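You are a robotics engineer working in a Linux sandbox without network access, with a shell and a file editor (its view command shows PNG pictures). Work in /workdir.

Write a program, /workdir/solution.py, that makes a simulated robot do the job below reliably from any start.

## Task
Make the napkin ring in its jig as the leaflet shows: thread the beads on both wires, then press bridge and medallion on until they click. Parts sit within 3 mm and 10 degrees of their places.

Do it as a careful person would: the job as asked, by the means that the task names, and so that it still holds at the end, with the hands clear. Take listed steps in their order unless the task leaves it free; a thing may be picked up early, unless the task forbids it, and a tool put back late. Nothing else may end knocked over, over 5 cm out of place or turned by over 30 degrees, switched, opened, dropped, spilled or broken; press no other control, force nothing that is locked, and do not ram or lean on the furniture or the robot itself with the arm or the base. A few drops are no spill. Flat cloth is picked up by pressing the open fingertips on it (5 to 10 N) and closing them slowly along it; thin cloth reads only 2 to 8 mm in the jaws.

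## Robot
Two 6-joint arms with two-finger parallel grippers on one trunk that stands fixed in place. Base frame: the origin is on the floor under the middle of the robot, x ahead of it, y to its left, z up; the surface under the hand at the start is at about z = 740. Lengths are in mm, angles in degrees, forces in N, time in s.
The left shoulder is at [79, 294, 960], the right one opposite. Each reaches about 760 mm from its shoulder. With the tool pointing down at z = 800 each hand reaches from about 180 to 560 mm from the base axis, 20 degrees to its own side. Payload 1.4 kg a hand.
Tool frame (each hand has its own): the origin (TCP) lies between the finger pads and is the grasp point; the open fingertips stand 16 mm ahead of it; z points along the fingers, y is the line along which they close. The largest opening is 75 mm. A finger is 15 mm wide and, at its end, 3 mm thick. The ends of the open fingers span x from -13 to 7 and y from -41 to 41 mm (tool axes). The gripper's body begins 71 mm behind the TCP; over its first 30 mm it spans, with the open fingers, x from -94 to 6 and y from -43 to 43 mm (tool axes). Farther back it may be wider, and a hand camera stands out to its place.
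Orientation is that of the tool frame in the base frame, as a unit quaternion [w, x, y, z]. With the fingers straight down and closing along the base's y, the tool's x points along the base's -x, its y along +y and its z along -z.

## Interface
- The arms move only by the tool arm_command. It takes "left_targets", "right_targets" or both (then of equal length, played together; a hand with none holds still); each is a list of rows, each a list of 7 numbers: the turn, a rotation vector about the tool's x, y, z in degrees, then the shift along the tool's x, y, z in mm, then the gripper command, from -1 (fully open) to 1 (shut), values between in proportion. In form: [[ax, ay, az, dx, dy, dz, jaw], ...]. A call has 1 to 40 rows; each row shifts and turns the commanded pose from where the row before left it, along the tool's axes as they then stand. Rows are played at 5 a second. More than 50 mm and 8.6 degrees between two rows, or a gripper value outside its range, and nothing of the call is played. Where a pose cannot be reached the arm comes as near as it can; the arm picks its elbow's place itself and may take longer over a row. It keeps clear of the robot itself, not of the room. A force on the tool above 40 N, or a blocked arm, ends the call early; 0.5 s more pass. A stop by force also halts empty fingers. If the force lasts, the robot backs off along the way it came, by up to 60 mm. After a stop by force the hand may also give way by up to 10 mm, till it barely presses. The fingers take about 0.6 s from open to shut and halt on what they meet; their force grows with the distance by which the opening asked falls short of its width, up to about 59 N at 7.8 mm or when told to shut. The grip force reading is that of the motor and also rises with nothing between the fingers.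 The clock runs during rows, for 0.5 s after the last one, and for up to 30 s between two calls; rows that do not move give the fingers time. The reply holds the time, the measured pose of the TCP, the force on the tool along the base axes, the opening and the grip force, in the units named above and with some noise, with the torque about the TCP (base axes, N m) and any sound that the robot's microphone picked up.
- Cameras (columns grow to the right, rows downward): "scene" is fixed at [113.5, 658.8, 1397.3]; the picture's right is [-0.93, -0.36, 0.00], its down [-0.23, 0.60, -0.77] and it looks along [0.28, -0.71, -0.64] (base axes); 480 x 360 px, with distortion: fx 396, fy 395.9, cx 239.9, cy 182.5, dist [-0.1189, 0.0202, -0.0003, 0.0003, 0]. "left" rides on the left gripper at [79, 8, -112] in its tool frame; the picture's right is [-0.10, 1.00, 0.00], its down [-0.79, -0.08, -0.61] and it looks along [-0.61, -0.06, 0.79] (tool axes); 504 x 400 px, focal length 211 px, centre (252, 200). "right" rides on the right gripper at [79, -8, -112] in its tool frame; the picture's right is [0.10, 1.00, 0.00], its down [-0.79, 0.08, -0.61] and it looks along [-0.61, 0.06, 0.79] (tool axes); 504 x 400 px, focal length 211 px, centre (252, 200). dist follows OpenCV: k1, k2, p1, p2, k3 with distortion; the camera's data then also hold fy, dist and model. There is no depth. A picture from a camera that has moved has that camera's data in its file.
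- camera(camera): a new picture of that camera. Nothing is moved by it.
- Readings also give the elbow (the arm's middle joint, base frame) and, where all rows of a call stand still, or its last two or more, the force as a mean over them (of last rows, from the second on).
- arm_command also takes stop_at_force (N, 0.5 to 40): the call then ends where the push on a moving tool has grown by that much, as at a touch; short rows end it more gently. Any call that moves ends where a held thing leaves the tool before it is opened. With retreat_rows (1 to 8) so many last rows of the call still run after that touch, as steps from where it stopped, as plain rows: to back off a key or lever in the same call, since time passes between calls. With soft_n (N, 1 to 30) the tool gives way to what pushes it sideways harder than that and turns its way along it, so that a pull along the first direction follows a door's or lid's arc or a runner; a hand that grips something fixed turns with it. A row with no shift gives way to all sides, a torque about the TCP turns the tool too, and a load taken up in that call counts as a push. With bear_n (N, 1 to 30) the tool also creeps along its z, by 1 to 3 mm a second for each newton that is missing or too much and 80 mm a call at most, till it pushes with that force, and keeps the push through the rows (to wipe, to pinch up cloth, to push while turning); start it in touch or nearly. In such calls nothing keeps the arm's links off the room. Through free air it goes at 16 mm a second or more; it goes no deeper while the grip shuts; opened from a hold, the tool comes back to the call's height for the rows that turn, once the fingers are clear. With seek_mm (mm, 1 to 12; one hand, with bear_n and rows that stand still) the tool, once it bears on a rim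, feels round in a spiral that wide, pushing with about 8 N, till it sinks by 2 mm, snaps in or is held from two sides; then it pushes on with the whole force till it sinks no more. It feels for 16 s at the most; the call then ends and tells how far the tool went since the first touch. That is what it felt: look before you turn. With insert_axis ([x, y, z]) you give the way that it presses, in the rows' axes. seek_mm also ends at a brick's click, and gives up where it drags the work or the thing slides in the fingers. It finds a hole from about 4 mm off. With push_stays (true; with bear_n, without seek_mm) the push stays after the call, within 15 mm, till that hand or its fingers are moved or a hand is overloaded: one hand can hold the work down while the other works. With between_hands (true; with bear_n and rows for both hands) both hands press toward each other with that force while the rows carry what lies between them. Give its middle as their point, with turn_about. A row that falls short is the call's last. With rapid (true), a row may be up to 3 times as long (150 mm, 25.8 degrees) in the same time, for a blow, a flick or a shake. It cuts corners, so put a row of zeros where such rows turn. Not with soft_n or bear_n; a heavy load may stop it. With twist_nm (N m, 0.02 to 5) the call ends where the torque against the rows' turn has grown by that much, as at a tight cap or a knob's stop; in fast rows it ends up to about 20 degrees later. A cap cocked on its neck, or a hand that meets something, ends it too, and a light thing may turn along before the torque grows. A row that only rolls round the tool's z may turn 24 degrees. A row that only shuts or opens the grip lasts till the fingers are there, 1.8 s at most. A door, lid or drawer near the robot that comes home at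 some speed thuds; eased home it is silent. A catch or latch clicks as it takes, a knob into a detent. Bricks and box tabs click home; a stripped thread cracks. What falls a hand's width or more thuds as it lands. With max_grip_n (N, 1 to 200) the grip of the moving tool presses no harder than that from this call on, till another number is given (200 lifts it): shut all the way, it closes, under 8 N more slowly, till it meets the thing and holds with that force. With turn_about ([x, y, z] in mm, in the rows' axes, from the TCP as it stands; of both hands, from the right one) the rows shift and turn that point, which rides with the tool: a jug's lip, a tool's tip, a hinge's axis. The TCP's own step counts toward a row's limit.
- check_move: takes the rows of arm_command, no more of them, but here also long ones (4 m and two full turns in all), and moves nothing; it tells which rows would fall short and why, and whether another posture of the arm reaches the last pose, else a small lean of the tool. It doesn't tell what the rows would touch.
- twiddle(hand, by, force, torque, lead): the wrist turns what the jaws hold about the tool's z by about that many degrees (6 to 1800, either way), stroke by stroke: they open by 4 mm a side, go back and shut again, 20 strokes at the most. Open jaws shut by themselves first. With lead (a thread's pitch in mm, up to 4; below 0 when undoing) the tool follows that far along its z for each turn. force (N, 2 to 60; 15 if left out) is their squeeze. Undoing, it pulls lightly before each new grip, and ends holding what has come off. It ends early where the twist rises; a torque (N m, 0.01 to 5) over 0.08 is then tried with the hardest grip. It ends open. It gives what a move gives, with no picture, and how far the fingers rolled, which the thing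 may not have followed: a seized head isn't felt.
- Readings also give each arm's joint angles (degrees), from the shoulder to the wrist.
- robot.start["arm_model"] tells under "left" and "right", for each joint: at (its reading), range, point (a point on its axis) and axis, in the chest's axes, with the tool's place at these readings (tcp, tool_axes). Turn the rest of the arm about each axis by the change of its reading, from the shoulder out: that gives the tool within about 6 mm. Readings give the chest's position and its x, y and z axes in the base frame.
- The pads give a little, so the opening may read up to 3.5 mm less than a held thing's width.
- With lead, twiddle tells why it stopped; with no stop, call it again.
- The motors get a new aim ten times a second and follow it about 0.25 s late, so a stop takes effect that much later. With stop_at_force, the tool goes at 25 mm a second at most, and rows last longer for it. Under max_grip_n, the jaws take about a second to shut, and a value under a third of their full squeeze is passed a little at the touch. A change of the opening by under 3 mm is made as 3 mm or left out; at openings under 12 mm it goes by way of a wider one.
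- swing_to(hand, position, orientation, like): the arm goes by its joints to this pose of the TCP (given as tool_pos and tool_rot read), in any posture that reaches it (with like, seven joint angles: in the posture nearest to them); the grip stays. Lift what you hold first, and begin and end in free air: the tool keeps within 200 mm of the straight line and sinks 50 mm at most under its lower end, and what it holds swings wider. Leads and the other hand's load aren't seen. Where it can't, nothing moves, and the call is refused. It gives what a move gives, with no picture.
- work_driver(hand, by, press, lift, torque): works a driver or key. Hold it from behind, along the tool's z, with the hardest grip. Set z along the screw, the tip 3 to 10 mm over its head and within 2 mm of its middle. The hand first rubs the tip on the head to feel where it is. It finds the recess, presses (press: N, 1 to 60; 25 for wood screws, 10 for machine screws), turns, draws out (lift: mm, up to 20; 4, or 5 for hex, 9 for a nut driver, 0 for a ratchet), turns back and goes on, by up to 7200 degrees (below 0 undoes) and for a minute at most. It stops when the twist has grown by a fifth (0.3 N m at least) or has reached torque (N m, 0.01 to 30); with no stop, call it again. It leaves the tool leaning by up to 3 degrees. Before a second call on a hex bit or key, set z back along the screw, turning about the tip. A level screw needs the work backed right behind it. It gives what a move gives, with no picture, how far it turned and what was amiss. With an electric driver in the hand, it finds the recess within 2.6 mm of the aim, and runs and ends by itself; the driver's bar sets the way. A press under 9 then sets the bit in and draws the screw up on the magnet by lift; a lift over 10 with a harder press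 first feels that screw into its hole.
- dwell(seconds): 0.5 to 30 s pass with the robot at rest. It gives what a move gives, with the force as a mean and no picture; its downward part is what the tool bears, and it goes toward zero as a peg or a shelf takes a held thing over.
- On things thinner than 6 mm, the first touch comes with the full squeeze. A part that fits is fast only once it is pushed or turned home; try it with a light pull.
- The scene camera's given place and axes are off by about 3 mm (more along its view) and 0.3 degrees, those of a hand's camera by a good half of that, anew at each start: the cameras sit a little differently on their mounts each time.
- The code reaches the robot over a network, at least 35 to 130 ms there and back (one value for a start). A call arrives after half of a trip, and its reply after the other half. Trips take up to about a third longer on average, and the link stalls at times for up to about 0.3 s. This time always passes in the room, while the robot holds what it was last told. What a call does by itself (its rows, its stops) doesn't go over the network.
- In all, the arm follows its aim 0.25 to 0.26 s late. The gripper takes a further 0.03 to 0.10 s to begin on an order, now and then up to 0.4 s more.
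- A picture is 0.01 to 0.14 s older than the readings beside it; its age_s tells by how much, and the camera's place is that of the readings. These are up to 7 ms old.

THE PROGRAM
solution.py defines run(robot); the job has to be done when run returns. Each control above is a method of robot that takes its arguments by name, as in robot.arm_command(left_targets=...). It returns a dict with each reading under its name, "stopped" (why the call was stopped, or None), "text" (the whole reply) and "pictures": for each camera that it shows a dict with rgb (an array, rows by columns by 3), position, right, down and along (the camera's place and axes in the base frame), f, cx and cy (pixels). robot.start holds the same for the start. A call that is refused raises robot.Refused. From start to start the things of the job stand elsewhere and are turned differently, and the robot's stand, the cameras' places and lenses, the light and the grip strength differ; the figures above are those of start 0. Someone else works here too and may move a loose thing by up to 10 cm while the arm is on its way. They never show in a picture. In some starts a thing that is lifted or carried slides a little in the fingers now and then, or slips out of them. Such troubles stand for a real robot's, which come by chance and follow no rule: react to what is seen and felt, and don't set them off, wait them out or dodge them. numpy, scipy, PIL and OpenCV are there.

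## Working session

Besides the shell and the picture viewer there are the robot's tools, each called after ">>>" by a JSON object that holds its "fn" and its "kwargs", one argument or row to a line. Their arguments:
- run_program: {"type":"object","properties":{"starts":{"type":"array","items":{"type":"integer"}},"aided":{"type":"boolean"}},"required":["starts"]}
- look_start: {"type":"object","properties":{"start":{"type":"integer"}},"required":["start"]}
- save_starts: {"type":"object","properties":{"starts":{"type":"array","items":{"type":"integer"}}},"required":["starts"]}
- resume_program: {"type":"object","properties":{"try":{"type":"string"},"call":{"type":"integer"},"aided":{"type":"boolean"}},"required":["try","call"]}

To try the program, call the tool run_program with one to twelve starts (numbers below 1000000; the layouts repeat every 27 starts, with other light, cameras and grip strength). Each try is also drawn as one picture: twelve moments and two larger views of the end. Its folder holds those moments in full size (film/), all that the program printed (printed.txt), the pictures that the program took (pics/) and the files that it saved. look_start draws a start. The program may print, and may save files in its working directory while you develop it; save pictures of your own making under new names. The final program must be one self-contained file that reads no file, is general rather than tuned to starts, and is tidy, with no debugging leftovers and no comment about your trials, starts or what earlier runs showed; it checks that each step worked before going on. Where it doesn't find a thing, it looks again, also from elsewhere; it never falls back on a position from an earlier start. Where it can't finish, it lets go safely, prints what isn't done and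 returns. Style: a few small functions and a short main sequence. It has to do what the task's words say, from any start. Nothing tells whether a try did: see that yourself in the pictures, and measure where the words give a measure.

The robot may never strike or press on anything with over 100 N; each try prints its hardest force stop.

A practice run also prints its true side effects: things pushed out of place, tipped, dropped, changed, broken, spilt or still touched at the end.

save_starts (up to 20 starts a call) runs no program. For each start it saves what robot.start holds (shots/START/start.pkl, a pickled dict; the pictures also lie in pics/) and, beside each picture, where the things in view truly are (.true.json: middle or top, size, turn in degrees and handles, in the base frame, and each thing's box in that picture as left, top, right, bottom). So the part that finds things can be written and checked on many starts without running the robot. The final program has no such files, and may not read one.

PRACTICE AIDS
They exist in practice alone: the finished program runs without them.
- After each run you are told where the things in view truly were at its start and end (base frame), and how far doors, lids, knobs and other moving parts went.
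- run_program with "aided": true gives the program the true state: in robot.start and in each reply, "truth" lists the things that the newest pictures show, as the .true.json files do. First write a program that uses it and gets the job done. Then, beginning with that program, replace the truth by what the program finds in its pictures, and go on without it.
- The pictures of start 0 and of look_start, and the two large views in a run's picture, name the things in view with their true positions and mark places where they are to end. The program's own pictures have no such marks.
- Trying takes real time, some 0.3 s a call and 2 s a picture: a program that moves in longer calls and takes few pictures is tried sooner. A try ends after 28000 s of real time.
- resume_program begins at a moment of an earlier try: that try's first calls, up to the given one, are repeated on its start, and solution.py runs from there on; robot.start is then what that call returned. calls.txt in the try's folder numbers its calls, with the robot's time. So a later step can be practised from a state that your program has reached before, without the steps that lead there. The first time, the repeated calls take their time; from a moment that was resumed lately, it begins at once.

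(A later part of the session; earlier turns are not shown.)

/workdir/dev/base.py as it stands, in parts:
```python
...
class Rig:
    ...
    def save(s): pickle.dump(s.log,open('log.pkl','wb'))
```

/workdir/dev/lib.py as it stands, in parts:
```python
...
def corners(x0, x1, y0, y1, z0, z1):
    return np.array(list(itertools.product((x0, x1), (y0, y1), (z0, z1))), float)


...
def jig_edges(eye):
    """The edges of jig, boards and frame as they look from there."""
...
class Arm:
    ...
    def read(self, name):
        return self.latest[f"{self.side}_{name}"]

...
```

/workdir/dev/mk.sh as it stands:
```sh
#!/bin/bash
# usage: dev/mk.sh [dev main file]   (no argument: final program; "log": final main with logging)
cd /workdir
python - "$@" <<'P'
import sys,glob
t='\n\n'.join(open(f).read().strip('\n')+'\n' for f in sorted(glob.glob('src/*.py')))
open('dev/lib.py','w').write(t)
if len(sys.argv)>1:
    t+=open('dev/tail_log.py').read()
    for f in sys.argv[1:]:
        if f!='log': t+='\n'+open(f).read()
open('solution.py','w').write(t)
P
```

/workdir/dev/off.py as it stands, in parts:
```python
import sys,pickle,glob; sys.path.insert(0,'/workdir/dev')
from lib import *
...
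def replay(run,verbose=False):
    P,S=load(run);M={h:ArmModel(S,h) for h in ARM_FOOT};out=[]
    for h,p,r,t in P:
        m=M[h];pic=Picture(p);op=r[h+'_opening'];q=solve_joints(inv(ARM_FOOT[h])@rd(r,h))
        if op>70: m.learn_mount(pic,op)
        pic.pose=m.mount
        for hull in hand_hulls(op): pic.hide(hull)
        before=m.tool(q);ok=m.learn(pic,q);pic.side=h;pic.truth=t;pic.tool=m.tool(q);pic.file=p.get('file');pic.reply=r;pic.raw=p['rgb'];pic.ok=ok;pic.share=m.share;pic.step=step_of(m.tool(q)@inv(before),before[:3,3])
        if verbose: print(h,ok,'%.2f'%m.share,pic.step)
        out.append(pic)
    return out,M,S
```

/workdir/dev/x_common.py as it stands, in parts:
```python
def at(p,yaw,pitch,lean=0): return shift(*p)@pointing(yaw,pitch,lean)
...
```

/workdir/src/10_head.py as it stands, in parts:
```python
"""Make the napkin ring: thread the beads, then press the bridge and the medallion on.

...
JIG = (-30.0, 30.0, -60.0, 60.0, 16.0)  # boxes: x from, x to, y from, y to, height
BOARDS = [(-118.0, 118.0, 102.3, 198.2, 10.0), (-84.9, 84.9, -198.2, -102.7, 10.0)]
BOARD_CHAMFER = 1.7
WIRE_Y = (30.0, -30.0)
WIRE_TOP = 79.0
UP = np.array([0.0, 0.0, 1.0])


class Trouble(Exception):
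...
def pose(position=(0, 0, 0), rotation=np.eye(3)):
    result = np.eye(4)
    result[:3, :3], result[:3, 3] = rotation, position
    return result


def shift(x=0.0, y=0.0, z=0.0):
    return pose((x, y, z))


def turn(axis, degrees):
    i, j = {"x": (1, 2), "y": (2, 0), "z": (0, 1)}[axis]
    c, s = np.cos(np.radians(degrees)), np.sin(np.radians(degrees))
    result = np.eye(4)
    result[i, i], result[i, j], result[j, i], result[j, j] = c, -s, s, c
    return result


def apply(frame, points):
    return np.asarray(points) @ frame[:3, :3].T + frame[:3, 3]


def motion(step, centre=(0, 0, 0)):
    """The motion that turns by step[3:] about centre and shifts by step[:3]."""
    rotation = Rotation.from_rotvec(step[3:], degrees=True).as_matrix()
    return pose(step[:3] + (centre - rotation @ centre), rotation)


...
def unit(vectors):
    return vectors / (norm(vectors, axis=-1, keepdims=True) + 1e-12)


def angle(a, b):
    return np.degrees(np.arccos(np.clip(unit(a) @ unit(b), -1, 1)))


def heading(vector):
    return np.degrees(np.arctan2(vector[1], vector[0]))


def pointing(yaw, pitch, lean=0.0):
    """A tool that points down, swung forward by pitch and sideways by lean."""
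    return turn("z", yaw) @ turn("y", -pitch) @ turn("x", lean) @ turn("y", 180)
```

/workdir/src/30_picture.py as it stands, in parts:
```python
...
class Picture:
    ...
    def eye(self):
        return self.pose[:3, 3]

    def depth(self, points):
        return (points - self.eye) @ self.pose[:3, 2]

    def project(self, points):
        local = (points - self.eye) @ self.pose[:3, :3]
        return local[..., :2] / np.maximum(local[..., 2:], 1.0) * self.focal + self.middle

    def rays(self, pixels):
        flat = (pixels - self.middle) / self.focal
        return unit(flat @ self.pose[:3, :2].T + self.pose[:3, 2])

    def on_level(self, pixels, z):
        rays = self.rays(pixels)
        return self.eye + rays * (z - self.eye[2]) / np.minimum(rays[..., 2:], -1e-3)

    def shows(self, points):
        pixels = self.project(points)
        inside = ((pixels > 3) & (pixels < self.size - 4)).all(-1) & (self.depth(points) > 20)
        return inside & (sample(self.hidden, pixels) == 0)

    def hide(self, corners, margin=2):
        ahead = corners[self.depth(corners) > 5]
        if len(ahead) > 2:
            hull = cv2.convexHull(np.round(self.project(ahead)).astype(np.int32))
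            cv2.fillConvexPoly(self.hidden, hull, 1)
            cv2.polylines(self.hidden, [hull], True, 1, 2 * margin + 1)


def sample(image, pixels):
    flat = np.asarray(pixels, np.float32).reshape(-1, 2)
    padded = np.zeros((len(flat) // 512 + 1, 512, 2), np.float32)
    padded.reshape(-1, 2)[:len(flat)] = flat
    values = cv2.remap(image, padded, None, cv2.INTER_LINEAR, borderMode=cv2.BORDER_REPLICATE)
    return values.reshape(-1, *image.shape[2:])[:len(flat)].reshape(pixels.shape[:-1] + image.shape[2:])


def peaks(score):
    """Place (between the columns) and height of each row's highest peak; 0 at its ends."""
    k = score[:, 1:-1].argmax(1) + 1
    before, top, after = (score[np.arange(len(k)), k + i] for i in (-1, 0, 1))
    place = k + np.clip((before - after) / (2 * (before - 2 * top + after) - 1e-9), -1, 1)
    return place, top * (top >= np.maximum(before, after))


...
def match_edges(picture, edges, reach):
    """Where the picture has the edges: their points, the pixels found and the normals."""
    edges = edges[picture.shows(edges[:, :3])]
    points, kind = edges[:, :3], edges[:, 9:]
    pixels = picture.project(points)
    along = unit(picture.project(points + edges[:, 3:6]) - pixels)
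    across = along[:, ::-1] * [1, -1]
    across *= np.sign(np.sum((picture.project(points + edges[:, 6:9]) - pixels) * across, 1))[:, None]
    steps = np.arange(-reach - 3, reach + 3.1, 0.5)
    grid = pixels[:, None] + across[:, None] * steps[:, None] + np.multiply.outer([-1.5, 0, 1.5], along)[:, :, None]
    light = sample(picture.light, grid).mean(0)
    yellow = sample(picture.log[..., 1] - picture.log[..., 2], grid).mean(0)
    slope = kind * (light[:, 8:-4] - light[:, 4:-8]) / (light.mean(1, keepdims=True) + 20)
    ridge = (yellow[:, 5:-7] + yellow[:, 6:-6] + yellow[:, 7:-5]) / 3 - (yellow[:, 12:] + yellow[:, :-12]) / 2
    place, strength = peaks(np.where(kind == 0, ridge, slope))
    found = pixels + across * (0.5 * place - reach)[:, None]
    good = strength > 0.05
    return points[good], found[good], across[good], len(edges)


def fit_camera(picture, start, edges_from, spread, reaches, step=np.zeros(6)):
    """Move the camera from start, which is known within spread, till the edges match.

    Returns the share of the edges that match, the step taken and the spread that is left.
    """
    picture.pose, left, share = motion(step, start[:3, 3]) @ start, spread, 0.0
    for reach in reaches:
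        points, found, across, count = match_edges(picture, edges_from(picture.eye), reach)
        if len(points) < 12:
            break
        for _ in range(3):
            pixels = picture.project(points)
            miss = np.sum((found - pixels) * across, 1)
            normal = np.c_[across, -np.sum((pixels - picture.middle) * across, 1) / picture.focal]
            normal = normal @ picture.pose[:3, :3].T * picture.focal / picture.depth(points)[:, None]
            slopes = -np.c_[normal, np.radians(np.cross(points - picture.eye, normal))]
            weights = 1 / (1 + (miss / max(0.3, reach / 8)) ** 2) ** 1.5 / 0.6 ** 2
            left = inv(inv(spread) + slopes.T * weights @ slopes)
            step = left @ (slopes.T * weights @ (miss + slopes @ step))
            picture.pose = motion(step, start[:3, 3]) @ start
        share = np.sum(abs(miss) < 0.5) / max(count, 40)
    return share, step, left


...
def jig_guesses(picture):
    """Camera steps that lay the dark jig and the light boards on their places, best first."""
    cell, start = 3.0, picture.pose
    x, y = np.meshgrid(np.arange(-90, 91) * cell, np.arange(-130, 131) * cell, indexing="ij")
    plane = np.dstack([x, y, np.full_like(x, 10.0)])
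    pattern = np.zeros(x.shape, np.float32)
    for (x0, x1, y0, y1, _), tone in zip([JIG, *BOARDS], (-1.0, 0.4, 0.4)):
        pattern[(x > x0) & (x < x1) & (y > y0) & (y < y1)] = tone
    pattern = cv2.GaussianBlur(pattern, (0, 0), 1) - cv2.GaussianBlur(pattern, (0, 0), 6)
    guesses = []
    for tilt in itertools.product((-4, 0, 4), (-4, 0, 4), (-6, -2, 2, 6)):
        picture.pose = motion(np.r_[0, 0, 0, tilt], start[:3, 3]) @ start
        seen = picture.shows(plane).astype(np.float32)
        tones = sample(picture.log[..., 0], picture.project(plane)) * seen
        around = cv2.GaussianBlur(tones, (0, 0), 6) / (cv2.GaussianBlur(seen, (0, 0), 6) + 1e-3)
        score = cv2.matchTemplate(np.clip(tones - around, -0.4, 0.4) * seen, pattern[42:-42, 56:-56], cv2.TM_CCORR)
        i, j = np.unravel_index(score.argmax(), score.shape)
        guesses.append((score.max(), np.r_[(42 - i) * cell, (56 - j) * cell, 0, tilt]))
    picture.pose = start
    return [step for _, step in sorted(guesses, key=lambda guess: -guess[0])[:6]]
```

View /workdir/v/a.png

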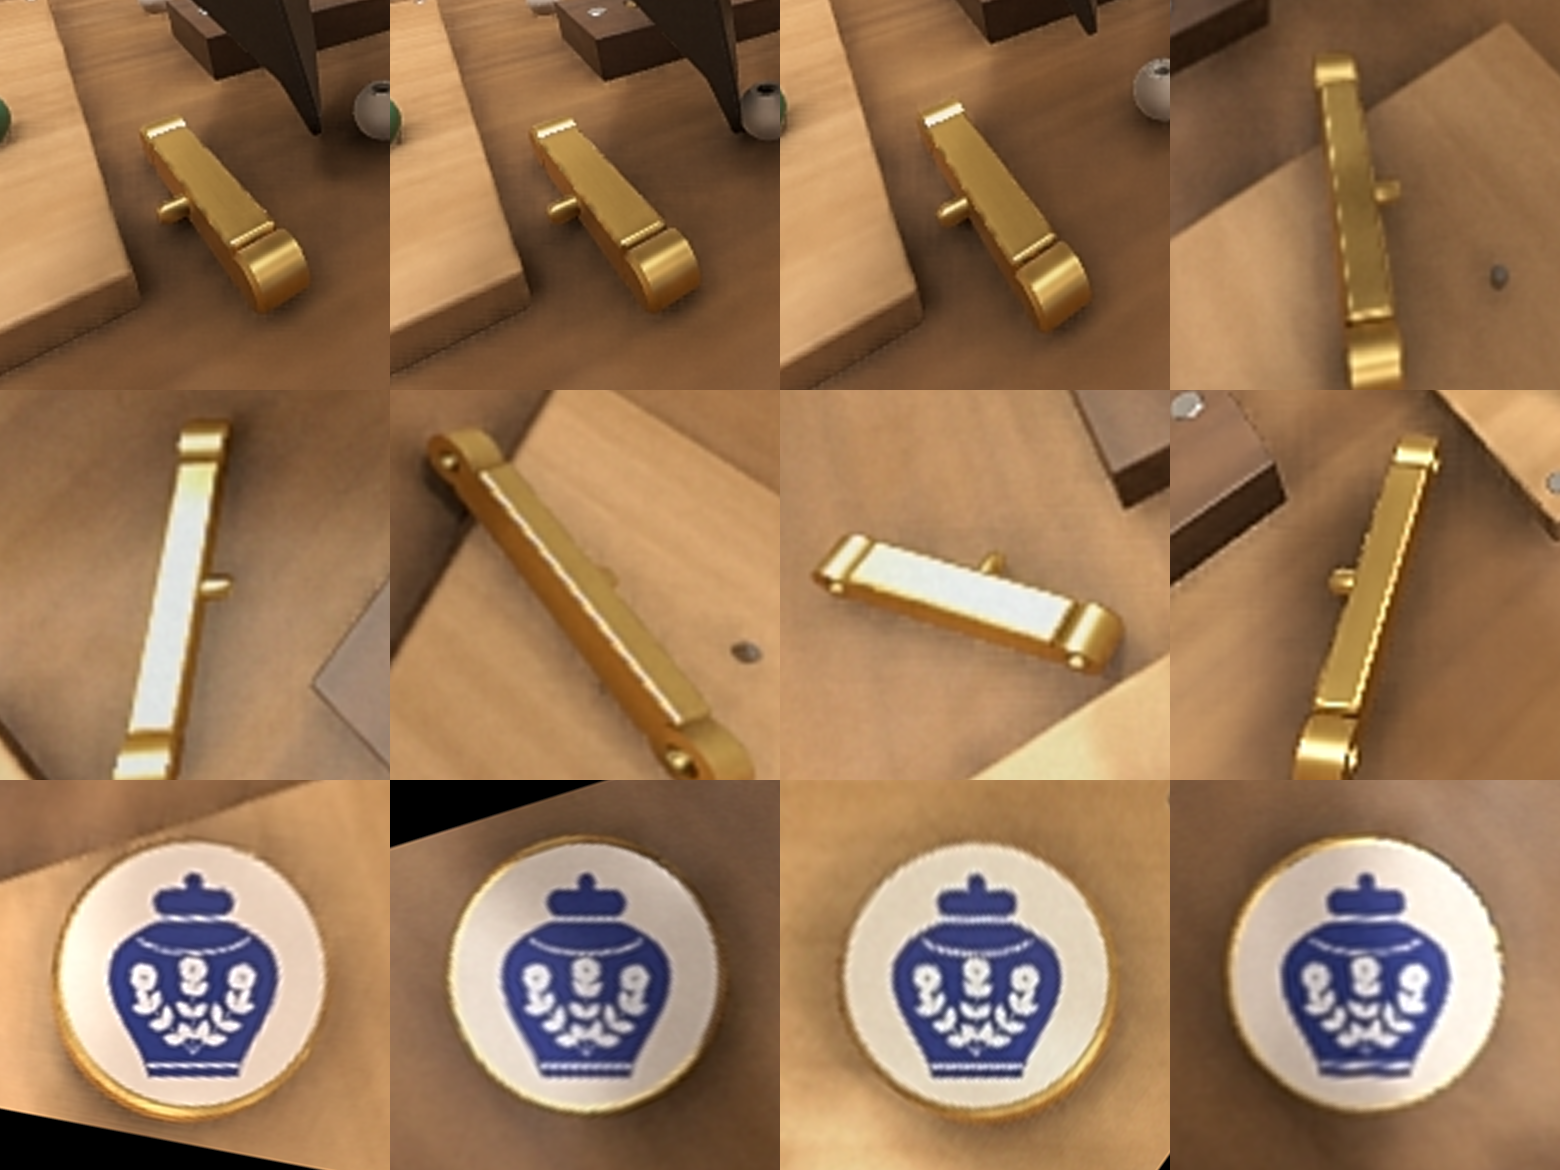

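```bash
cd /workdir && python - <<'E'
s=open('src/10_head.py').read()
s=s.replace('''WIRE_Y = (30.0, -30.0)
WIRE_TOP = 79.0
''','''WIRE_Y = (30.0, -30.0)
WIRE_FOOT, WIRE_TOP = 18.0, 79.0
BEAD_ORDER = ("white", "blue", "white", "gold")
BEADS = {"white": (8.5, 7.0), "blue": (8.5, 7.0), "gold": (7.5, 5.5), "green": (8.5, 7.0)}  # radius, half height
''')
s=s.replace('''def pointing(''','''def ramp(values, low, high):
    return np.clip((values - low) / (high - low), 0, 1)


def level_at(x, y):
    """The height of table, board or jig."""
    level = np.zeros(np.shape(x))
    for x0, x1, y0, y1, top in [JIG, *BOARDS]:
        level = np.where((x > x0) & (x < x1) & (y > y0) & (y < y1), top, level)
    return level


def grid(xs, ys, z=0.0):
    x, y = np.meshgrid(xs, ys, indexing="ij")
    return np.dstack([x, y, np.full(x.shape, z)])


def pointing(''')
open('src/10_head.py','w').write(s)

s=open('src/30_picture.py').read()
s=s.replace('''    def on_level(self, pixels, z):
        rays = self.rays(pixels)
        return self.eye + rays * (z - self.eye[2]) / np.minimum(rays[..., 2:], -1e-3)

''','').replace('''    def rays(self, pixels):
        flat = (pixels - self.middle) / self.focal
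        return unit(flat @ self.pose[:3, :2].T + self.pose[:3, 2])

''','''    def at(self, image, points):
        return sample(image, self.project(points))

''')
s=s.replace('''

def sample(''','''
    def sort_colours(self):
        """Measure colours against the table's wood, and how far each pixel looks like a part."""
        table = grid(np.arange(-210, 150, 10), np.arange(-250, 250, 10))
        table = table[self.shows(table) & (level_at(table[..., 0], table[..., 1]) == 0)]
        wood = np.median(self.at(self.log, table) if len(table) > 30 else self.log[self.hidden == 0], 0)
        self.red, green, blue = np.moveaxis(self.log - wood, 2, 0)
        self.cool = blue - self.red
        self.brass = green - self.red - 0.42 * self.cool
        self.odd = np.minimum(np.hypot(self.cool, 4 * self.brass), 0.8)
        greenish, bluish = ramp(self.brass, 0.18, 0.24), ramp(self.cool, 0.7, 0.85)
        self.like = {
            "white": ramp(self.cool, 0.25, 0.4) * (1 - bluish) * (1 - greenish) * ramp(self.red, -0.6, -0.3),
            "blue": bluish * (1 - ramp(self.brass, -0.08, -0.02)),
            "gold": ramp(self.brass, 0.05, 0.09) * (1 - greenish) * (1 - ramp(self.cool, 0.45, 0.6)),
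            "green": greenish * ramp(self.cool, 0.3, 0.45)}

    def misses(self, points, found, across, centre, reach):
        """How far edges miss, the slopes of that for a motion about centre, and their weights."""
        pixels = self.project(points)
        miss = np.sum((found - pixels) * across, 1)
        normal = np.c_[across, -np.sum((pixels - self.middle) * across, 1) / self.focal]
        normal = normal @ self.pose[:3, :3].T * self.focal / self.depth(points)[:, None]
        slopes = np.c_[normal, np.radians(np.cross(points - centre, normal))]
        return miss, slopes, (1 + (miss / max(0.3, reach / 8)) ** 2) ** -1.5 / 0.6 ** 2


def sample(''',1)
a=s.index("            pixels = picture.project(points)\n            miss");b=s.index("            picture.pose = motion(step, start[:3, 3]) @ start\n        share")
s=s[:a]+'''            miss, slopes, weights = picture.misses(points, found, across, picture.eye, reach)
            left = inv(inv(spread) + slopes.T * weights @ slopes)
            step = left @ (slopes.T * weights @ (slopes @ step - miss))
'''+s[b:]
s=s.replace('''    x, y = np.meshgrid(np.arange(-90, 91) * cell, np.arange(-130, 131) * cell, indexing="ij")
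    plane = np.dstack([x, y, np.full_like(x, 10.0)])
    pattern = np.zeros(x.shape, np.float32)
    for (x0, x1, y0, y1, _), tone in zip([JIG, *BOARDS], (-1.0, 0.4, 0.4)):
        pattern[(x > x0) & (x < x1) & (y > y0) & (y < y1)] = tone
''','''    plane = grid(np.arange(-90, 91) * cell, np.arange(-130, 131) * cell, 10.0)
    level = level_at(plane[..., 0], plane[..., 1])
    pattern = np.where(level == JIG[4], -1.0, 0.4 * (level > 0)).astype(np.float32)
''').replace("sample(picture.log[..., 0], picture.project(plane)) * seen","picture.at(picture.log[..., 0], plane) * seen")
s=s.replace("    grid = pixels[:, None] +","    strip = pixels[:, None] +").replace("picture.light, grid)","picture.light, strip)").replace("[..., 2], grid)","[..., 2], strip)")
open('src/30_picture.py','w').write(s)
E
cat > src/35_parts.py <<'E'
# ---------------------------------------------------------------- the parts

JAR = [(20.6, 0), (19, 2), (17.5, 2), (17, 7.5), (12, 7.5), (10.8, 8), (7.5, 13.5), (2.5, 16.5), (-2, 17),
       (-8, 15.5), (-14, 12), (-17.5, 9), (-20.5, 9)]  # half the jar on the medallion, lid toward +x
PEG_MIDDLE = 8.2
FACE_RADIUS, MEDALLION_HEIGHT = 26.5, 12.0


def lathe(profile, count=48):
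    turns = np.arange(count) * 2 * np.pi / count
    return np.concatenate([np.c_[r * np.cos(turns), r * np.sin(turns), np.full(count, z)] for r, z in profile])


def shapes(kind):
    """Convex pieces of a part. Its z is up as it is built in; the medallion's origin is in its face."""
    if kind in BEADS:
        radius, half = BEADS[kind]
        return [lathe([(np.sqrt(radius ** 2 - z ** 2), z) for z in np.linspace(-half, half, 11)])]
    if kind == "bridge":
        sleeve = lathe([(6, -5), (6, 5)])
        return [sleeve + (30, 0, 0), sleeve - (30, 0, 0), corners(-25, 25, -4.5, 4.5, -4.5, 4.5),
                lathe([(2, 4.5), (2, 11)], 12)]
    return [lathe([(28, 0), (28, -5)]), lathe([(7, -5), (7, -MEDALLION_HEIGHT)])]


class Part:
    def __init__(self, kind, place):
        self.kind, self.pose, self.pieces = kind, place, shapes(kind)
        self.views = []

    @property
    def middle(self):
        return self.pose[:3, 3]

    def placed_pieces(self):
        return [apply(self.pose, piece) for piece in self.pieces]

    def rest(self):
        """Lower or raise it onto what is under its middle."""
        lowest = np.concatenate(self.placed_pieces())[:, 2].min()
        self.pose = shift(z=float(level_at(*self.middle[:2])) - lowest) @ self.pose


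def outline(picture, pieces):
    """Points on the outline of convex pieces as the picture sees them, and its normals."""
    flats = [picture.project(piece).astype(np.float32) for piece in pieces]
    hulls = [cv2.convexHull(flat, returnPoints=False)[:, 0] for flat in flats]
    points, normals = [], []
    for k, (piece, flat, hull) in enumerate(zip(pieces, flats, hulls)):
        ring = np.r_[hull, hull[0]]
        run = np.r_[0, np.cumsum(norm(np.diff(flat[ring], axis=0), axis=1))]
        stops = np.linspace(0, run[-1], int(np.clip(run[-1] / 2.5, 8, 80)), endpoint=False)
        spots = np.column_stack([np.interp(stops, run, column) for column in piece[ring].T])
        pixels = picture.project(spots)
        across = unit(np.roll(pixels, -1, 0) - np.roll(pixels, 1, 0))[:, ::-1] * [1, -1]
        free = [all(cv2.pointPolygonTest(flats[j][hulls[j]], tuple(map(float, pixel)), True) < -1
                    for j in range(len(pieces)) if j != k) for pixel in pixels + across]
        points.append(spots[free])
        normals.append(across[free])
    return np.concatenate(points), np.concatenate(normals)


def in_sight(picture, points):
    """Which points neither the hand, the ring, a board nor the jig hides."""
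    way = points[:, None] + unit(picture.eye - points)[:, None] * np.arange(3, 30, 3)[:, None]
    return picture.shows(points) & (way[..., 2] + 1 > level_at(way[..., 0], way[..., 1])).all(1)


def match_outline(picture, part, reach):
    """The part's outline (in its own frame), the pixels found for it, the normals and their count."""
    face = part.kind == "medallion"
    points, across = outline(picture, [apply(part.pose, lathe([(FACE_RADIUS, 0)]))] if face else part.placed_pieces())
    seen = in_sight(picture, points)
    points, across = points[seen], across[seen]
    pixels = picture.project(points)
    strip = pixels[:, None] + across[:, None] * np.arange(-reach - 1.5, reach + 1.6, 0.5)[:, None]
    values = sample(np.minimum(picture.cool, 0.6) if face else picture.odd, strip)
    place, strength = peaks(values[:, :-6] + values[:, 1:-5] - values[:, 5:-1] - values[:, 6:])
    good = strength > 0.25
    found = pixels + across * (0.5 * place - reach)[:, None]
    return apply(inv(part.pose), points[good]), found[good], across[good], len(points)


def fit_part(part, pictures, doubt, reaches=(6, 4, 2.5, 2)):
    """Move the part, within that doubt, till its outline matches; the share that does, per picture."""
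    start, step, prior = part.pose, np.zeros(6), np.diag(np.power(doubt, -2.0))
    for reach in reaches:
        matches = [match_outline(picture, part, reach) for picture in pictures]
        for _ in range(3):
            terms = [picture.misses(apply(part.pose, points), found, across, part.middle, max(reach, 5))
                     for picture, (points, found, across, _) in zip(pictures, matches)]
            miss, slopes, weights = (np.concatenate(column) for column in zip(*terms))
            step = np.linalg.solve(prior + slopes.T * weights @ slopes, slopes.T * weights @ (miss + slopes @ step))
            part.pose = motion(step, start[:3, 3]) @ start
    return np.array([np.sum(abs(term[0]) < 1) / max(match[3], 12) for term, match in zip(terms, matches)])


def hole_axis(bead, pictures):
    """The line through the bead whose ends look darkest against the rings round them."""
    tilts = [(0, 0)] + [(tilt, yaw) for tilt in range(8, 91, 8)
                        for yaw in np.linspace(0, 360, int(45 * np.sin(np.radians(tilt))), endpoint=False)]
    frames = np.array([(turn("z", yaw) @ turn("y", tilt))[:3, :3] for tilt, yaw in tilts])
    half = BEADS[bead.kind][1]
    marks = np.r_[lathe([(1.0, half - 0.5)], 6), lathe([(4.2, half)], 12)]
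    scores = np.zeros(len(frames))
    for picture, end in itertools.product(pictures, (1, -1)):
        points = bead.middle + end * marks @ frames.transpose(0, 2, 1)
        facing = end * frames[:, :, 2] @ unit(picture.eye - bead.middle)
        tones = picture.at(picture.log.mean(2), points)
        darkness = np.percentile(tones[:, 6:], 25, axis=1) - tones[:, :6].mean(1)
        scores += np.clip(darkness, -0.3, 0.8) * ramp(facing, 0.15, 0.5) * picture.shows(points).all(1)
    bead.scores = scores
    return frames[scores.argmax()]


def fit_bead(bead, pictures):
    for doubt in (4, 2):
        fit_part(bead, pictures, [doubt, doubt, 1.5, 0.01, 0.01, 0.01])
        bead.pose = pose(bead.middle, hole_axis(bead, pictures))
    return fit_part(bead, pictures, [2, 2, 1, 0.01, 0.01, 0.01], (3, 2))


def fit_bridge(bridge, pictures):
    """Try it on either side and upright; the peg tells which is right."""
    start, tries = pose(bridge.middle) @ turn("z", heading(bridge.pose[:, 0])), []
    for roll in (90, -90, 0):
        bridge.pose = start @ turn("x", roll)
        bridge.rest()
        shares = fit_part(bridge, pictures, [4, 4, 4, 1.5, 1.5, 5], (8, 6, 4, 2.5, 2))
        peg = apply(bridge.pose, [(0, 0, PEG_MIDDLE - 0.7), (0, 0, PEG_MIDDLE + 0.7)])
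        votes = [0.0]
        for picture in pictures:
            bar = cv2.convexHull(picture.project(bridge.placed_pieces()[2]).astype(np.float32))
            if in_sight(picture, peg).all() and cv2.pointPolygonTest(bar, tuple(picture.project(peg[1])), True) < -1:
                votes.append(min(picture.at(picture.odd, peg).mean(), 0.5) - 0.27)
        tries.append((sum(votes) / len(pictures) * 3 + shares.mean(), bridge.pose, shares))
    bridge.tries = [round(t[0], 2) for t in tries]
    _, bridge.pose, shares = max(tries, key=lambda tried: tried[0])
    return shares


def jar_turn(medallion, pictures):
    """By how much the jar is turned on the medallion's face, and how well it matches."""
    radii, turns = np.arange(9.0, 24.0), np.radians(np.arange(360))
    spots = np.dstack([np.outer(radii, np.cos(turns)), np.outer(radii, np.sin(turns)), np.zeros((len(radii), 360))])
    jar = np.float32(JAR + [(x, -y) for x, y in JAR[::-1]])
    pattern = np.array([[cv2.pointPolygonTest(jar, (x, y), True) for x, y, _ in ring] for ring in spots])
    pattern = np.clip(pattern, -1, 1) * (pattern < 3.5)
    points = apply(medallion.pose, spots)
    seen = np.array([picture.shows(points) for picture in pictures])
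    dark = np.sum([-picture.at(picture.red, points) for picture in pictures] * seen, 0) / np.maximum(seen.sum(0), 1)
    pattern, dark = (values - values.mean(1, keepdims=True) for values in (pattern, dark))
    scores = np.fft.irfft(np.fft.rfft(dark) * np.fft.rfft(pattern).conj()).sum(0) / (norm(dark) * norm(pattern) + 1e-9)
    return int(scores.argmax()), scores.max()


def fit_medallion(medallion, pictures):
    """Try it flat and leaning to all sides, then find the jar's direction."""
    start, tries = medallion.middle, []
    for tilt, yaw in [(0, 0)] + [(25, yaw) for yaw in range(0, 360, 60)]:
        medallion.pose = pose(start) @ turn("z", yaw) @ turn("y", tilt)
        shares = fit_part(medallion, pictures, [8, 8, 8, 15, 15, 15], (16, 12, 8, 5, 3, 2))
        turned, match = jar_turn(medallion, pictures)
        tries.append((shares.mean() + match, medallion.pose @ turn("z", turned), shares * (match > 0.4)))
        medallion.match = match
        if shares.min() > 0.8 and match > 0.6:
            break
    _, medallion.pose, shares = max(tries, key=lambda tried: tried[0])
    return shares


def fit_any(part, pictures):
    return {"bridge": fit_bridge, "medallion": fit_medallion}.get(part.kind, fit_bead)(part, pictures)
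E
cat > src/36_find.py <<'E'
# ---------------------------------------------------------------- finding the parts

CELL = 1.5


def plan_view(pictures, plane, height):
    """For each colour, the share of the pictures in which it shows at that height over the plane."""
    points = plane + (0, 0, height)
    weights = np.array([picture.shows(points) * (norm(points - picture.eye, axis=2) + 100) ** -2.0 * 1e5
                        for picture in pictures])
    return {colour: (np.sum(weights * [picture.at(picture.like[colour], points) for picture in pictures], 0)
                     / (weights.sum(0) + 0.1)).astype(np.float32) for colour in BEADS}


def contrast(image, length, width, gap, yaw=0.0):
    """The mean over a bar with round ends, less the mean over a band round it."""
    steps = np.arange(-int((length / 2 + gap + 5) / CELL), int((length / 2 + gap + 5) / CELL) + 1) * CELL
    spots = apply(turn("z", -yaw), grid(steps, steps))
    away = np.hypot(np.maximum(abs(spots[..., 0]) - (length - width) / 2, 0), spots[..., 1]) - width / 2
    inner, band = away < 0, (away > gap) & (away < gap + 5)
    return cv2.filter2D(image, -1, inner / inner.sum() - band / band.sum())


def find_parts(pictures, middle=(-20, 0), reach=(220, 290)):
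    """The parts that the pictures show in that area, roughly placed, the clearest of a kind first."""
    plane = grid(*(np.arange(m - r, m + r, CELL) for m, r in zip(middle[:2], reach)))
    level = level_at(plane[..., 0], plane[..., 1])
    scores = {kind: np.zeros(level.shape) for kind in ["medallion", "bridge", *BEADS]}
    yaws = np.zeros(level.shape)
    for height in np.unique(level):
        here, faces, like = level == height, plan_view(pictures, plane, height + 12), plan_view(pictures, plane, height + 7)
        scores["medallion"][here] = contrast(faces["white"] + faces["blue"], 48, 48, 9)[here]
        for yaw in range(0, 180, 6):
            bar = contrast(like["gold"] + 0.4 * like["white"], 66, 7, 7, yaw)
            better = here & (bar > scores["bridge"])
            scores["bridge"][better], yaws[better] = bar[better], yaw
        for colour in BEADS:
            scores[colour][here] = contrast(like[colour], 12, 12, 8)[here]
    parts, taken = [], np.zeros(level.shape, bool)
    for kind, most, least in [("medallion", 1, 0.5), ("bridge", 1, 0.4), ("green", 4, 0.35), ("blue", 4, 0.35),
                              ("gold", 4, 0.3), ("white", 6, 0.35)]:
        for _ in range(most):
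            best = np.unravel_index((scores[kind] * ~taken).argmax(), level.shape)
            if taken[best] or scores[kind][best] < least:
                break
            part = Part(kind, pose(plane[best]) @ turn("z", yaws[best] * (kind == "bridge")))
            part.rest()
            part.score = scores[kind][best]
            parts.append(part)
            local = apply(inv(part.pose), plane)
            half = 30 * (kind == "bridge")
            taken |= np.hypot(np.maximum(abs(local[..., 0]) - half, 0), local[..., 1]) < {"medallion": 32, "bridge": 10}.get(kind, 13)
    return parts


def find_leaflet(pictures):
    """The leaflet's foot as a line x = a y + b; it is the wide white thing behind the jig."""
    xs, ys = np.arange(110, 330, CELL), np.arange(-200, 240, CELL)
    white = cv2.blur(plan_view(pictures, grid(xs, ys), 0)["white"], (41, 3)) > 0.7
    white = cv2.morphologyEx(white.astype(np.uint8), cv2.MORPH_OPEN, np.ones((3, 61)))
    columns = np.flatnonzero(white.any(0))
    if len(columns) < 60:
        return np.array([0.0, 170.0])
    foot, across = xs[white.argmax(0)[columns]], ys[columns]
    slope = np.median((foot[40:] - foot[:-40]) / (across[40:] - across[:-40]))
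    return np.array([slope, np.median(foot - slope * across)])
E
dev/mk.sh
python - <<'E'
s=open('/workdir/dev/off.py').read()
s=s.replace("pic.side=h;","pic.hide(corners(-5,5,-38,38,16,79),1);pic.sort_colours();pic.side=h;")
s+='''
KIND={'white bead':'white','blue bead':'blue','gold bead':'gold','green bead':'green','brass bridge':'bridge','jar medallion':'medallion'}
def truths(P,S):
    allT=list(S.get('truth') or [])+[t for p in P for t in (p.truth or [])];fr=[t for t in allT if 'frame' in t['name']][0]['centre'];D={}
    for t in allT:
        if t['name'] in KIND: D[tuple(t['centre'])]=dict(t,kind=KIND[t['name']],p=np.array(t['centre'])-[fr[0],fr[1],740])
    return list(D.values())
'''
open('/workdir/dev/off.py','w').write(s)
E
cat > /tmp/a.py <<'E'
import sys,time; sys.path.insert(0,'/workdir/dev')
from off import *
for run in sorted(glob.glob('runs/008_*')):
    P,M,S=replay(run);T=truths(P,S);t0=time.time();F=find_parts(P);t1=time.time();print(run,'%.1fs'%(t1-t0),len(T),len(F),find_leaflet(P));o=[]
    for f in F:
        t=min(T,key=lambda t:norm(t['p'][:2]-f.middle[:2]));d=norm(t['p'][:2]-f.middle[:2])
        if t['kind']!=f.kind or d>8: print('   FALSE',f.kind,f.middle,f.score,t['kind'],d);continue
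        if f.kind=='green': continue
        V=sorted([p for p in P if p.shows(f.middle[None]).all()],key=lambda p:norm(p.eye-f.middle))[:4];sh=fit_any(f,V)
        c=apply(f.pose,{'bridge':(0,0,3),'medallion':(0,0,-6)}.get(f.kind,(0,0,0)));tl=angle(f.pose[:3,2],UP)
        if f.kind in BEADS and tl<10 and t['tilt']<5: o.append('%s%.2f%s'%(f.kind[0],f.score,np.round(c-t['p'],1)))
        else: print('   ',f.kind,'%.2f'%f.score,c-t['p'],sh,'tilt %.0f/%d yaw %.0f/%d'%(tl,t['tilt'],heading(f.pose[:,0]),t['yaw']),getattr(f,'tries',''),getattr(f,'match',''))
    print('   ',' '.join(o).replace('  ',' '))
E
python /tmp/a.py
```

```text
runs/008_start1 1.8s 12 15 [ -0.23 214.1 ]
    medallion 0.89 [-0.32  0.43 -0.24] [0.44 0.91 0.94 0.95] tilt 6/0 yaw -78/-167  0.6602824430603753
    bridge 0.81 [-0.12  0.28 -0.68] [0.9  0.94 0.62 0.58] tilt 89/90 yaw 5/-176 [np.float64(0.43), np.float64(0.81), np.float64(0.7)] 
   FALSE gold [  94.5 -155.     5.5] 0.4938366711139679 gold 14.0089257261219
    white 0.95 [ 2.73  0.26 -0.68] [0.27 0.18 1.   0.38] tilt 24/0 yaw 180/-117  
    white 0.94 [ 2.54 -0.43  0.11] [0.26 0.29 1.   0.33] tilt 24/0 yaw -180/70  
    white 0.88 [ 1.04 -0.42  1.44] [1.   0.85 0.19 0.42] tilt 16/0 yaw 180/-135  
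   FALSE white [199.5  31.    7. ] 0.5271891355514526 white 126.98523536222626
   FALSE white [199.5  47.5   7. ] 0.5128413438796997 white 124.78982330302419
    b0.97[-0.5 0.2 -0.1] b0.86[ 0.8 -0.4 -0.6] g0.85[ 3.8 -0.1 -0.9] g0.53[-0.6 -0.4 1. ] w0.97[-1. -0.3 0.3]
runs/008_start10 1.9s 12 14 [  0.03 175.04]
    medallion 0.85 [0.78 0.41 1.58] [0.47 0.53 0.44 0.51] tilt 7/7 yaw -73/-166  0.44034599129148005
    bridge 0.93 [-0.01 -0.38 -1.4 ] [0.9  0.83 0.43 0.53] tilt 92/90 yaw 30/31 [np.float64(0.93), np.float64(0.65), np.float64(0.64)] 
    gold 0.79 [-1.5  -0.43  0.88] [0.72 0.71 0.46 0.5 ] tilt 16/0 yaw 0/158  
    white 0.96 [ 0.09  0.07 -0.24] [0.75 0.87 0.93 0.27] tilt 48/0 yaw 0/64  
   FALSE white [ 171. -209.    7.] 0.485745906829834 medallion 75.47184905645283
   FALSE white [177.   89.5   7. ] 0.4592233896255493 white 58.38021925275718
    b0.96[-0.2 -0.4 0.2] b0.85[ 0.1 -0.5 0.2] g0.90[-0.1 0.1 -0.2] w0.97[-0. -0.1 0.3] w0.95[-0.6 -0.3 2. ] w0.94[-0.1 -0.6 1.9]
runs/008_start12 1.7s 12 15 [ -0.15 185.  ]
    medallion 0.92 [-0.37 -0.94 -0.11] [0.81 0.17 0.7  0.48] tilt 3/0 yaw 20/-70  0.6465462618646591
    bridge 0.78 [ 0.39 -0.67  0.99] [0.89 0.8  0.84 0.83] tilt 89/90 yaw 162/-18 [np.float64(0.7), np.float64(0.86), np.float64(0.75)] 
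    blue 0.85 [-0.06  0.41  0.26] [1.   1.   1.   0.83] tilt 16/0 yaw -120/-107  
   FALSE gold [199.5 104.5   5.5] 0.40012314915657043 white 117.12600052934447
   FALSE white [ 199.5 -131.     7. ] 0.622948169708252 white 189.2253947016626
   FALSE white [ 199.5 -144.5    7. ] 0.5817996859550476 white 198.74229544815066
    b0.93[-0.4 0.  0.6] g0.89[0.3 0.6 1.2] g0.85[-0.4 0.1 1.5] w0.97[ 0.1 -0.3 -0.2] w0.95[-0.8 -0.  0.9] w0.94[ 0.1 1. -0.3] w0.93[-0.6 0.8 -0.2]
runs/008_start13 1.8s 12 15 [ -0.15 195.65]
    medallion 0.84 [-0.58  0.39 -0.09] [0.4 1.  1. ] tilt 7/0 yaw -2/-96  0.6123653045211612
    bridge 0.90 [-0.64  0.08 -0.08] [0.62 0.93 0.84] tilt 3/0 yaw 78/77 [np.float64(0.77), np.float64(0.34), np.float64(0.8)] 
    gold 0.92 [-0.26  0.26 -0.52] [0.8  0.74 0.67 0.65] tilt 56/112 yaw -58/139  
   FALSE gold [199.5 128.5   5.5] 0.47798624634742737 green 158.1850182539421
   FALSE white [199.5 -53.    7. ] 0.6955817937850952 white 83.50598780925833
   FALSE white [199.5 -66.5   7. ] 0.6274493336677551 white 84.74963126763443
    b0.96[-0.1 0.  0.4] b0.73[ 0.9 -1.2 -2. ] g0.93[0.2 0.1 0.7] w0.97[-0.2 0.2 0.2] w0.97[-1. -0.5 0.2] w0.96[-0.6 0.2 0.1] w0.96[-0.3 -0.4 0.2]
runs/008_start2 1.7s 12 14 [  0.05 218.4 ]
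    medallion 0.80 [-0.05 -0.63 -0.95] [1.   0.85 0.96] tilt 4/0 yaw -168/104  0.5658249400147372
    bridge 0.88 [ 1.39 -0.41 -1.06] [0.57 0.46 0.48 0.52] tilt 91/90 yaw 27/27 [np.float64(0.64), np.float64(0.26), np.float64(0.51)] 
    gold 0.79 [ 0.95  0.   -1.83] [1.   0.5  0.62 0.67] tilt 56/127 yaw 68/-120  
   FALSE white [-229.5  266.5    7. ] 0.4254128634929657 white 195.33176904948155
   FALSE white [-1.5 52.  23. ] 0.3824845552444458 white 48.32442446630896
    b0.94[-0.5 -0.  1.4] b0.86[-0.1 0.5 -0.4] g0.50[-1.2 -0.9 1.4] w0.97[-0.6 0.2 0.9] w0.97[-0.6 0.  1.4] w0.95[-0.5 0.6 1. ] w0.95[-1. -0.7 0.7]
runs/008_start22 2.0s 12 14 [ -0.07 180.03]
    medallion 0.88 [-0.34 -0.55  0.27] [0.33 0.   0.61 0.25] tilt 5/0 yaw -154/116  0.6217104767338284
    bridge 0.68 [-0.49 -0.53  1.09] [0.91 0.79 0.78] tilt 94/90 yaw 52/-128 [np.float64(0.47), np.float64(1.09), np.float64(0.8)] 
    white 0.97 [-0.41  0.3   0.08] [1. 1. 1. 1.] tilt 16/0 yaw 150/-94  
   FALSE white [ 199.5 -213.5    7. ] 0.6403234004974365 white 172.66296649832006
   FALSE white [159.  194.5   7. ] 0.5189335346221924 green 112.87714560529957
    b0.95[-0.3 0.2 -0.2] b0.93[ 0.4 -0.8 0.4] g0.90[ 0.3 -0.1 1.4] g0.89[-0.1 -0.2 0.9] w0.97[0.5 0.3 0.3] w0.96[-0.2 0.3 0.4] w0.93[-0.5 0.2 1. ]
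runs/008_start25 1.9s 12 14 [ -0.07 192.69]
    medallion 0.82 [ 2.31 -1.46 -1.48] [0.4  0.84 0.88 0.88] tilt 5/0 yaw 5/-85  0.5316273993436634
    bridge 0.57 [-0.43 -0.63  1.44] [0.82 0.82 0.55 0.76] tilt 91/90 yaw 122/122 [np.float64(0.83), np.float64(0.39), np.float64(0.69)] 
    blue 0.91 [ 0.1  -0.36  0.01] [0.19 1.   1.   0.26] tilt 16/0 yaw -90/-5  
    gold 0.82 [ 0.26 -0.13  1.19] [0.21 0.69 0.83 0.86] tilt 16/0 yaw -90/43  
    gold 0.59 [-0.05 -0.35  1.4 ] [0.79 0.25 0.71 0.5 ] tilt 16/0 yaw -60/-10  
   FALSE white [ 199.5 -123.5    7. ] 0.7458506226539612 medallion 81.42788220259692
   FALSE white [ 199.5 -110.     7. ] 0.5695289373397827 medallion 91.01785539112642
    b0.88[ 0.3 -0.7 1. ] w0.96[-0.4 0.3 0.6] w0.95[-1.5 -1.7 2.2] w0.94[-0.4 -0.4 -0.4] w0.92[ 1.7 -0.8 2.4]
runs/008_start26 1.8s 12 15 [ -0.15 206.97]
    medallion 0.89 [ 0.03 -0.12 -0.44] [0.67 0.67 0.51 0.62] tilt 5/0 yaw 49/-44  0.6694772752016815
    bridge 0.90 [ 0.75 -0.82 -1.21] [0.9  0.76 0.7 ] tilt 89/90 yaw 110/-70 [np.float64(0.24), np.float64(0.91), np.float64(0.8)] 
   FALSE gold [ -55.5 -212.     5.5] 0.40574219822883606 bridge 40.94203219186854
   FALSE white [199.5   5.5   7. ] 0.6838240027427673 medallion 99.28997935340706
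   FALSE white [199.5  19.    7. ] 0.6094381809234619 medallion 101.87369631067678
    b0.87[-0.3 -0.4 0.1] b0.86[-0.3 0.1 0.4] g0.90[ 0.6 0.3 -1.5] g0.57[ 0.2 -0.6 1.2] w0.97[-0.2 0.4 0.2] w0.96[ 0.2 -0.3 0.2] w0.96[-0.6 0.1 1.1] w0.93[-0.3 0.1 0.2]
runs/008_start3 1.8s 12 16 [  0.07 198.65]
   FALSE medallion [ 199.5 -119.    12. ] 0.6763522624969482 medallion 131.344013948105
    bridge 0.73 [-0.19  0.42 -0.09] [0.73 0.85 0.89 0.7 ] tilt 91/90 yaw 49/48 [np.float64(1.11), np.float64(0.33), np.float64(0.72)] 
    blue 0.88 [-0.08  0.19  0.18] [0.18 0.92 1.   0.95] tilt 56/116 yaw 78/-167  
   FALSE gold [  78.  -189.5   15.5] 0.45120179653167725 medallion 11.01135777277262
   FALSE gold [  87.  -200.     5.5] 0.40070071816444397 medallion 10.198039027185569
   FALSE white [199.5  64.    7. ] 0.6238620281219482 white 74.68768305416899
   FALSE white [199.5  85.    7. ] 0.6140785217285156 white 86.29745071553388
    b0.76[-0.8 -0.1 -0.1] g0.83[ 0. -0.1 0.6] g0.60[0.4 0.1 1. ] w0.97[-0.6 0.3 -0.1] w0.96[-0.2 0.5 0.1] w0.95[-0.2 0.1 -0.1] w0.93[-0.2 0.5 -0. ]
```

```bash
cd /workdir && cat >> dev/off.py <<'E'
def overlay(p,parts=(),z=2,jig=True):
    im=cv2.resize(p.raw,None,fx=z,fy=z,interpolation=cv2.INTER_CUBIC)
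    def dot(u,c):
        for a in u: cv2.circle(im,tuple(np.round(((a+.5)*z-.5)*8).astype(int)),6,c,-1,cv2.LINE_AA,3)
    if jig:
        E=jig_edges(p.eye)[:,:3];dot(p.project(E[p.shows(E)]),(0,255,255))
    for f in parts:
        if p.depth(f.middle)>30:
            pts=outline(p,f.placed_pieces())[0];dot(p.project(pts[::2]),(255,0,255));dot(p.project(apply(f.pose,[(0,0,7.)])),(0,255,0))
    return im[::-1,::-1]
def tparts(T):
    return [Part(t['kind'],pose(t['p'])) for t in T if t['kind'] in BEADS]
E
cat > /tmp/a.py <<'E'
import sys,time; sys.path.insert(0,'/workdir/dev')
from off import *
P,M,S=replay('runs/008_start1');T=tparts(truths(P,S));print([(round(p.share,2),p.step) for p in P])
Image.fromarray(np.hstack([overlay(P[i],T)[300:,100:900] for i in (3,7)])).save('v/a.png')
E
python /tmp/a.py
```

```text
[(np.float64(0.95), array([ -6.72, -41.85,  -1.8 ,  -0.38,   3.89,   0.89])), (np.float64(0.97), array([ 2.48, -0.85,  0.68, -0.12, -0.24,  0.29])), (np.float64(0.9), array([-1.19,  3.84, -1.68,  0.23, -0.13,  0.12])), (np.float64(0.47), array([ 0.8 , -3.7 , -1.96, -0.27,  0.18, -0.05])), (np.float64(0.97), array([ -5.12, -51.86,  -1.79,  -1.5 ,  -0.05,   0.08])), (np.float64(1.0), array([ 3.77, -0.7 ,  0.27, -0.06, -0.34, -0.41])), (np.float64(0.94), array([-3.13, -0.36, -2.69, -0.39,  0.2 , -0.09])), (np.float64(0.5), array([-0.14,  0.69, -0.31,  0.19,  0.2 ,  0.09]))]
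```

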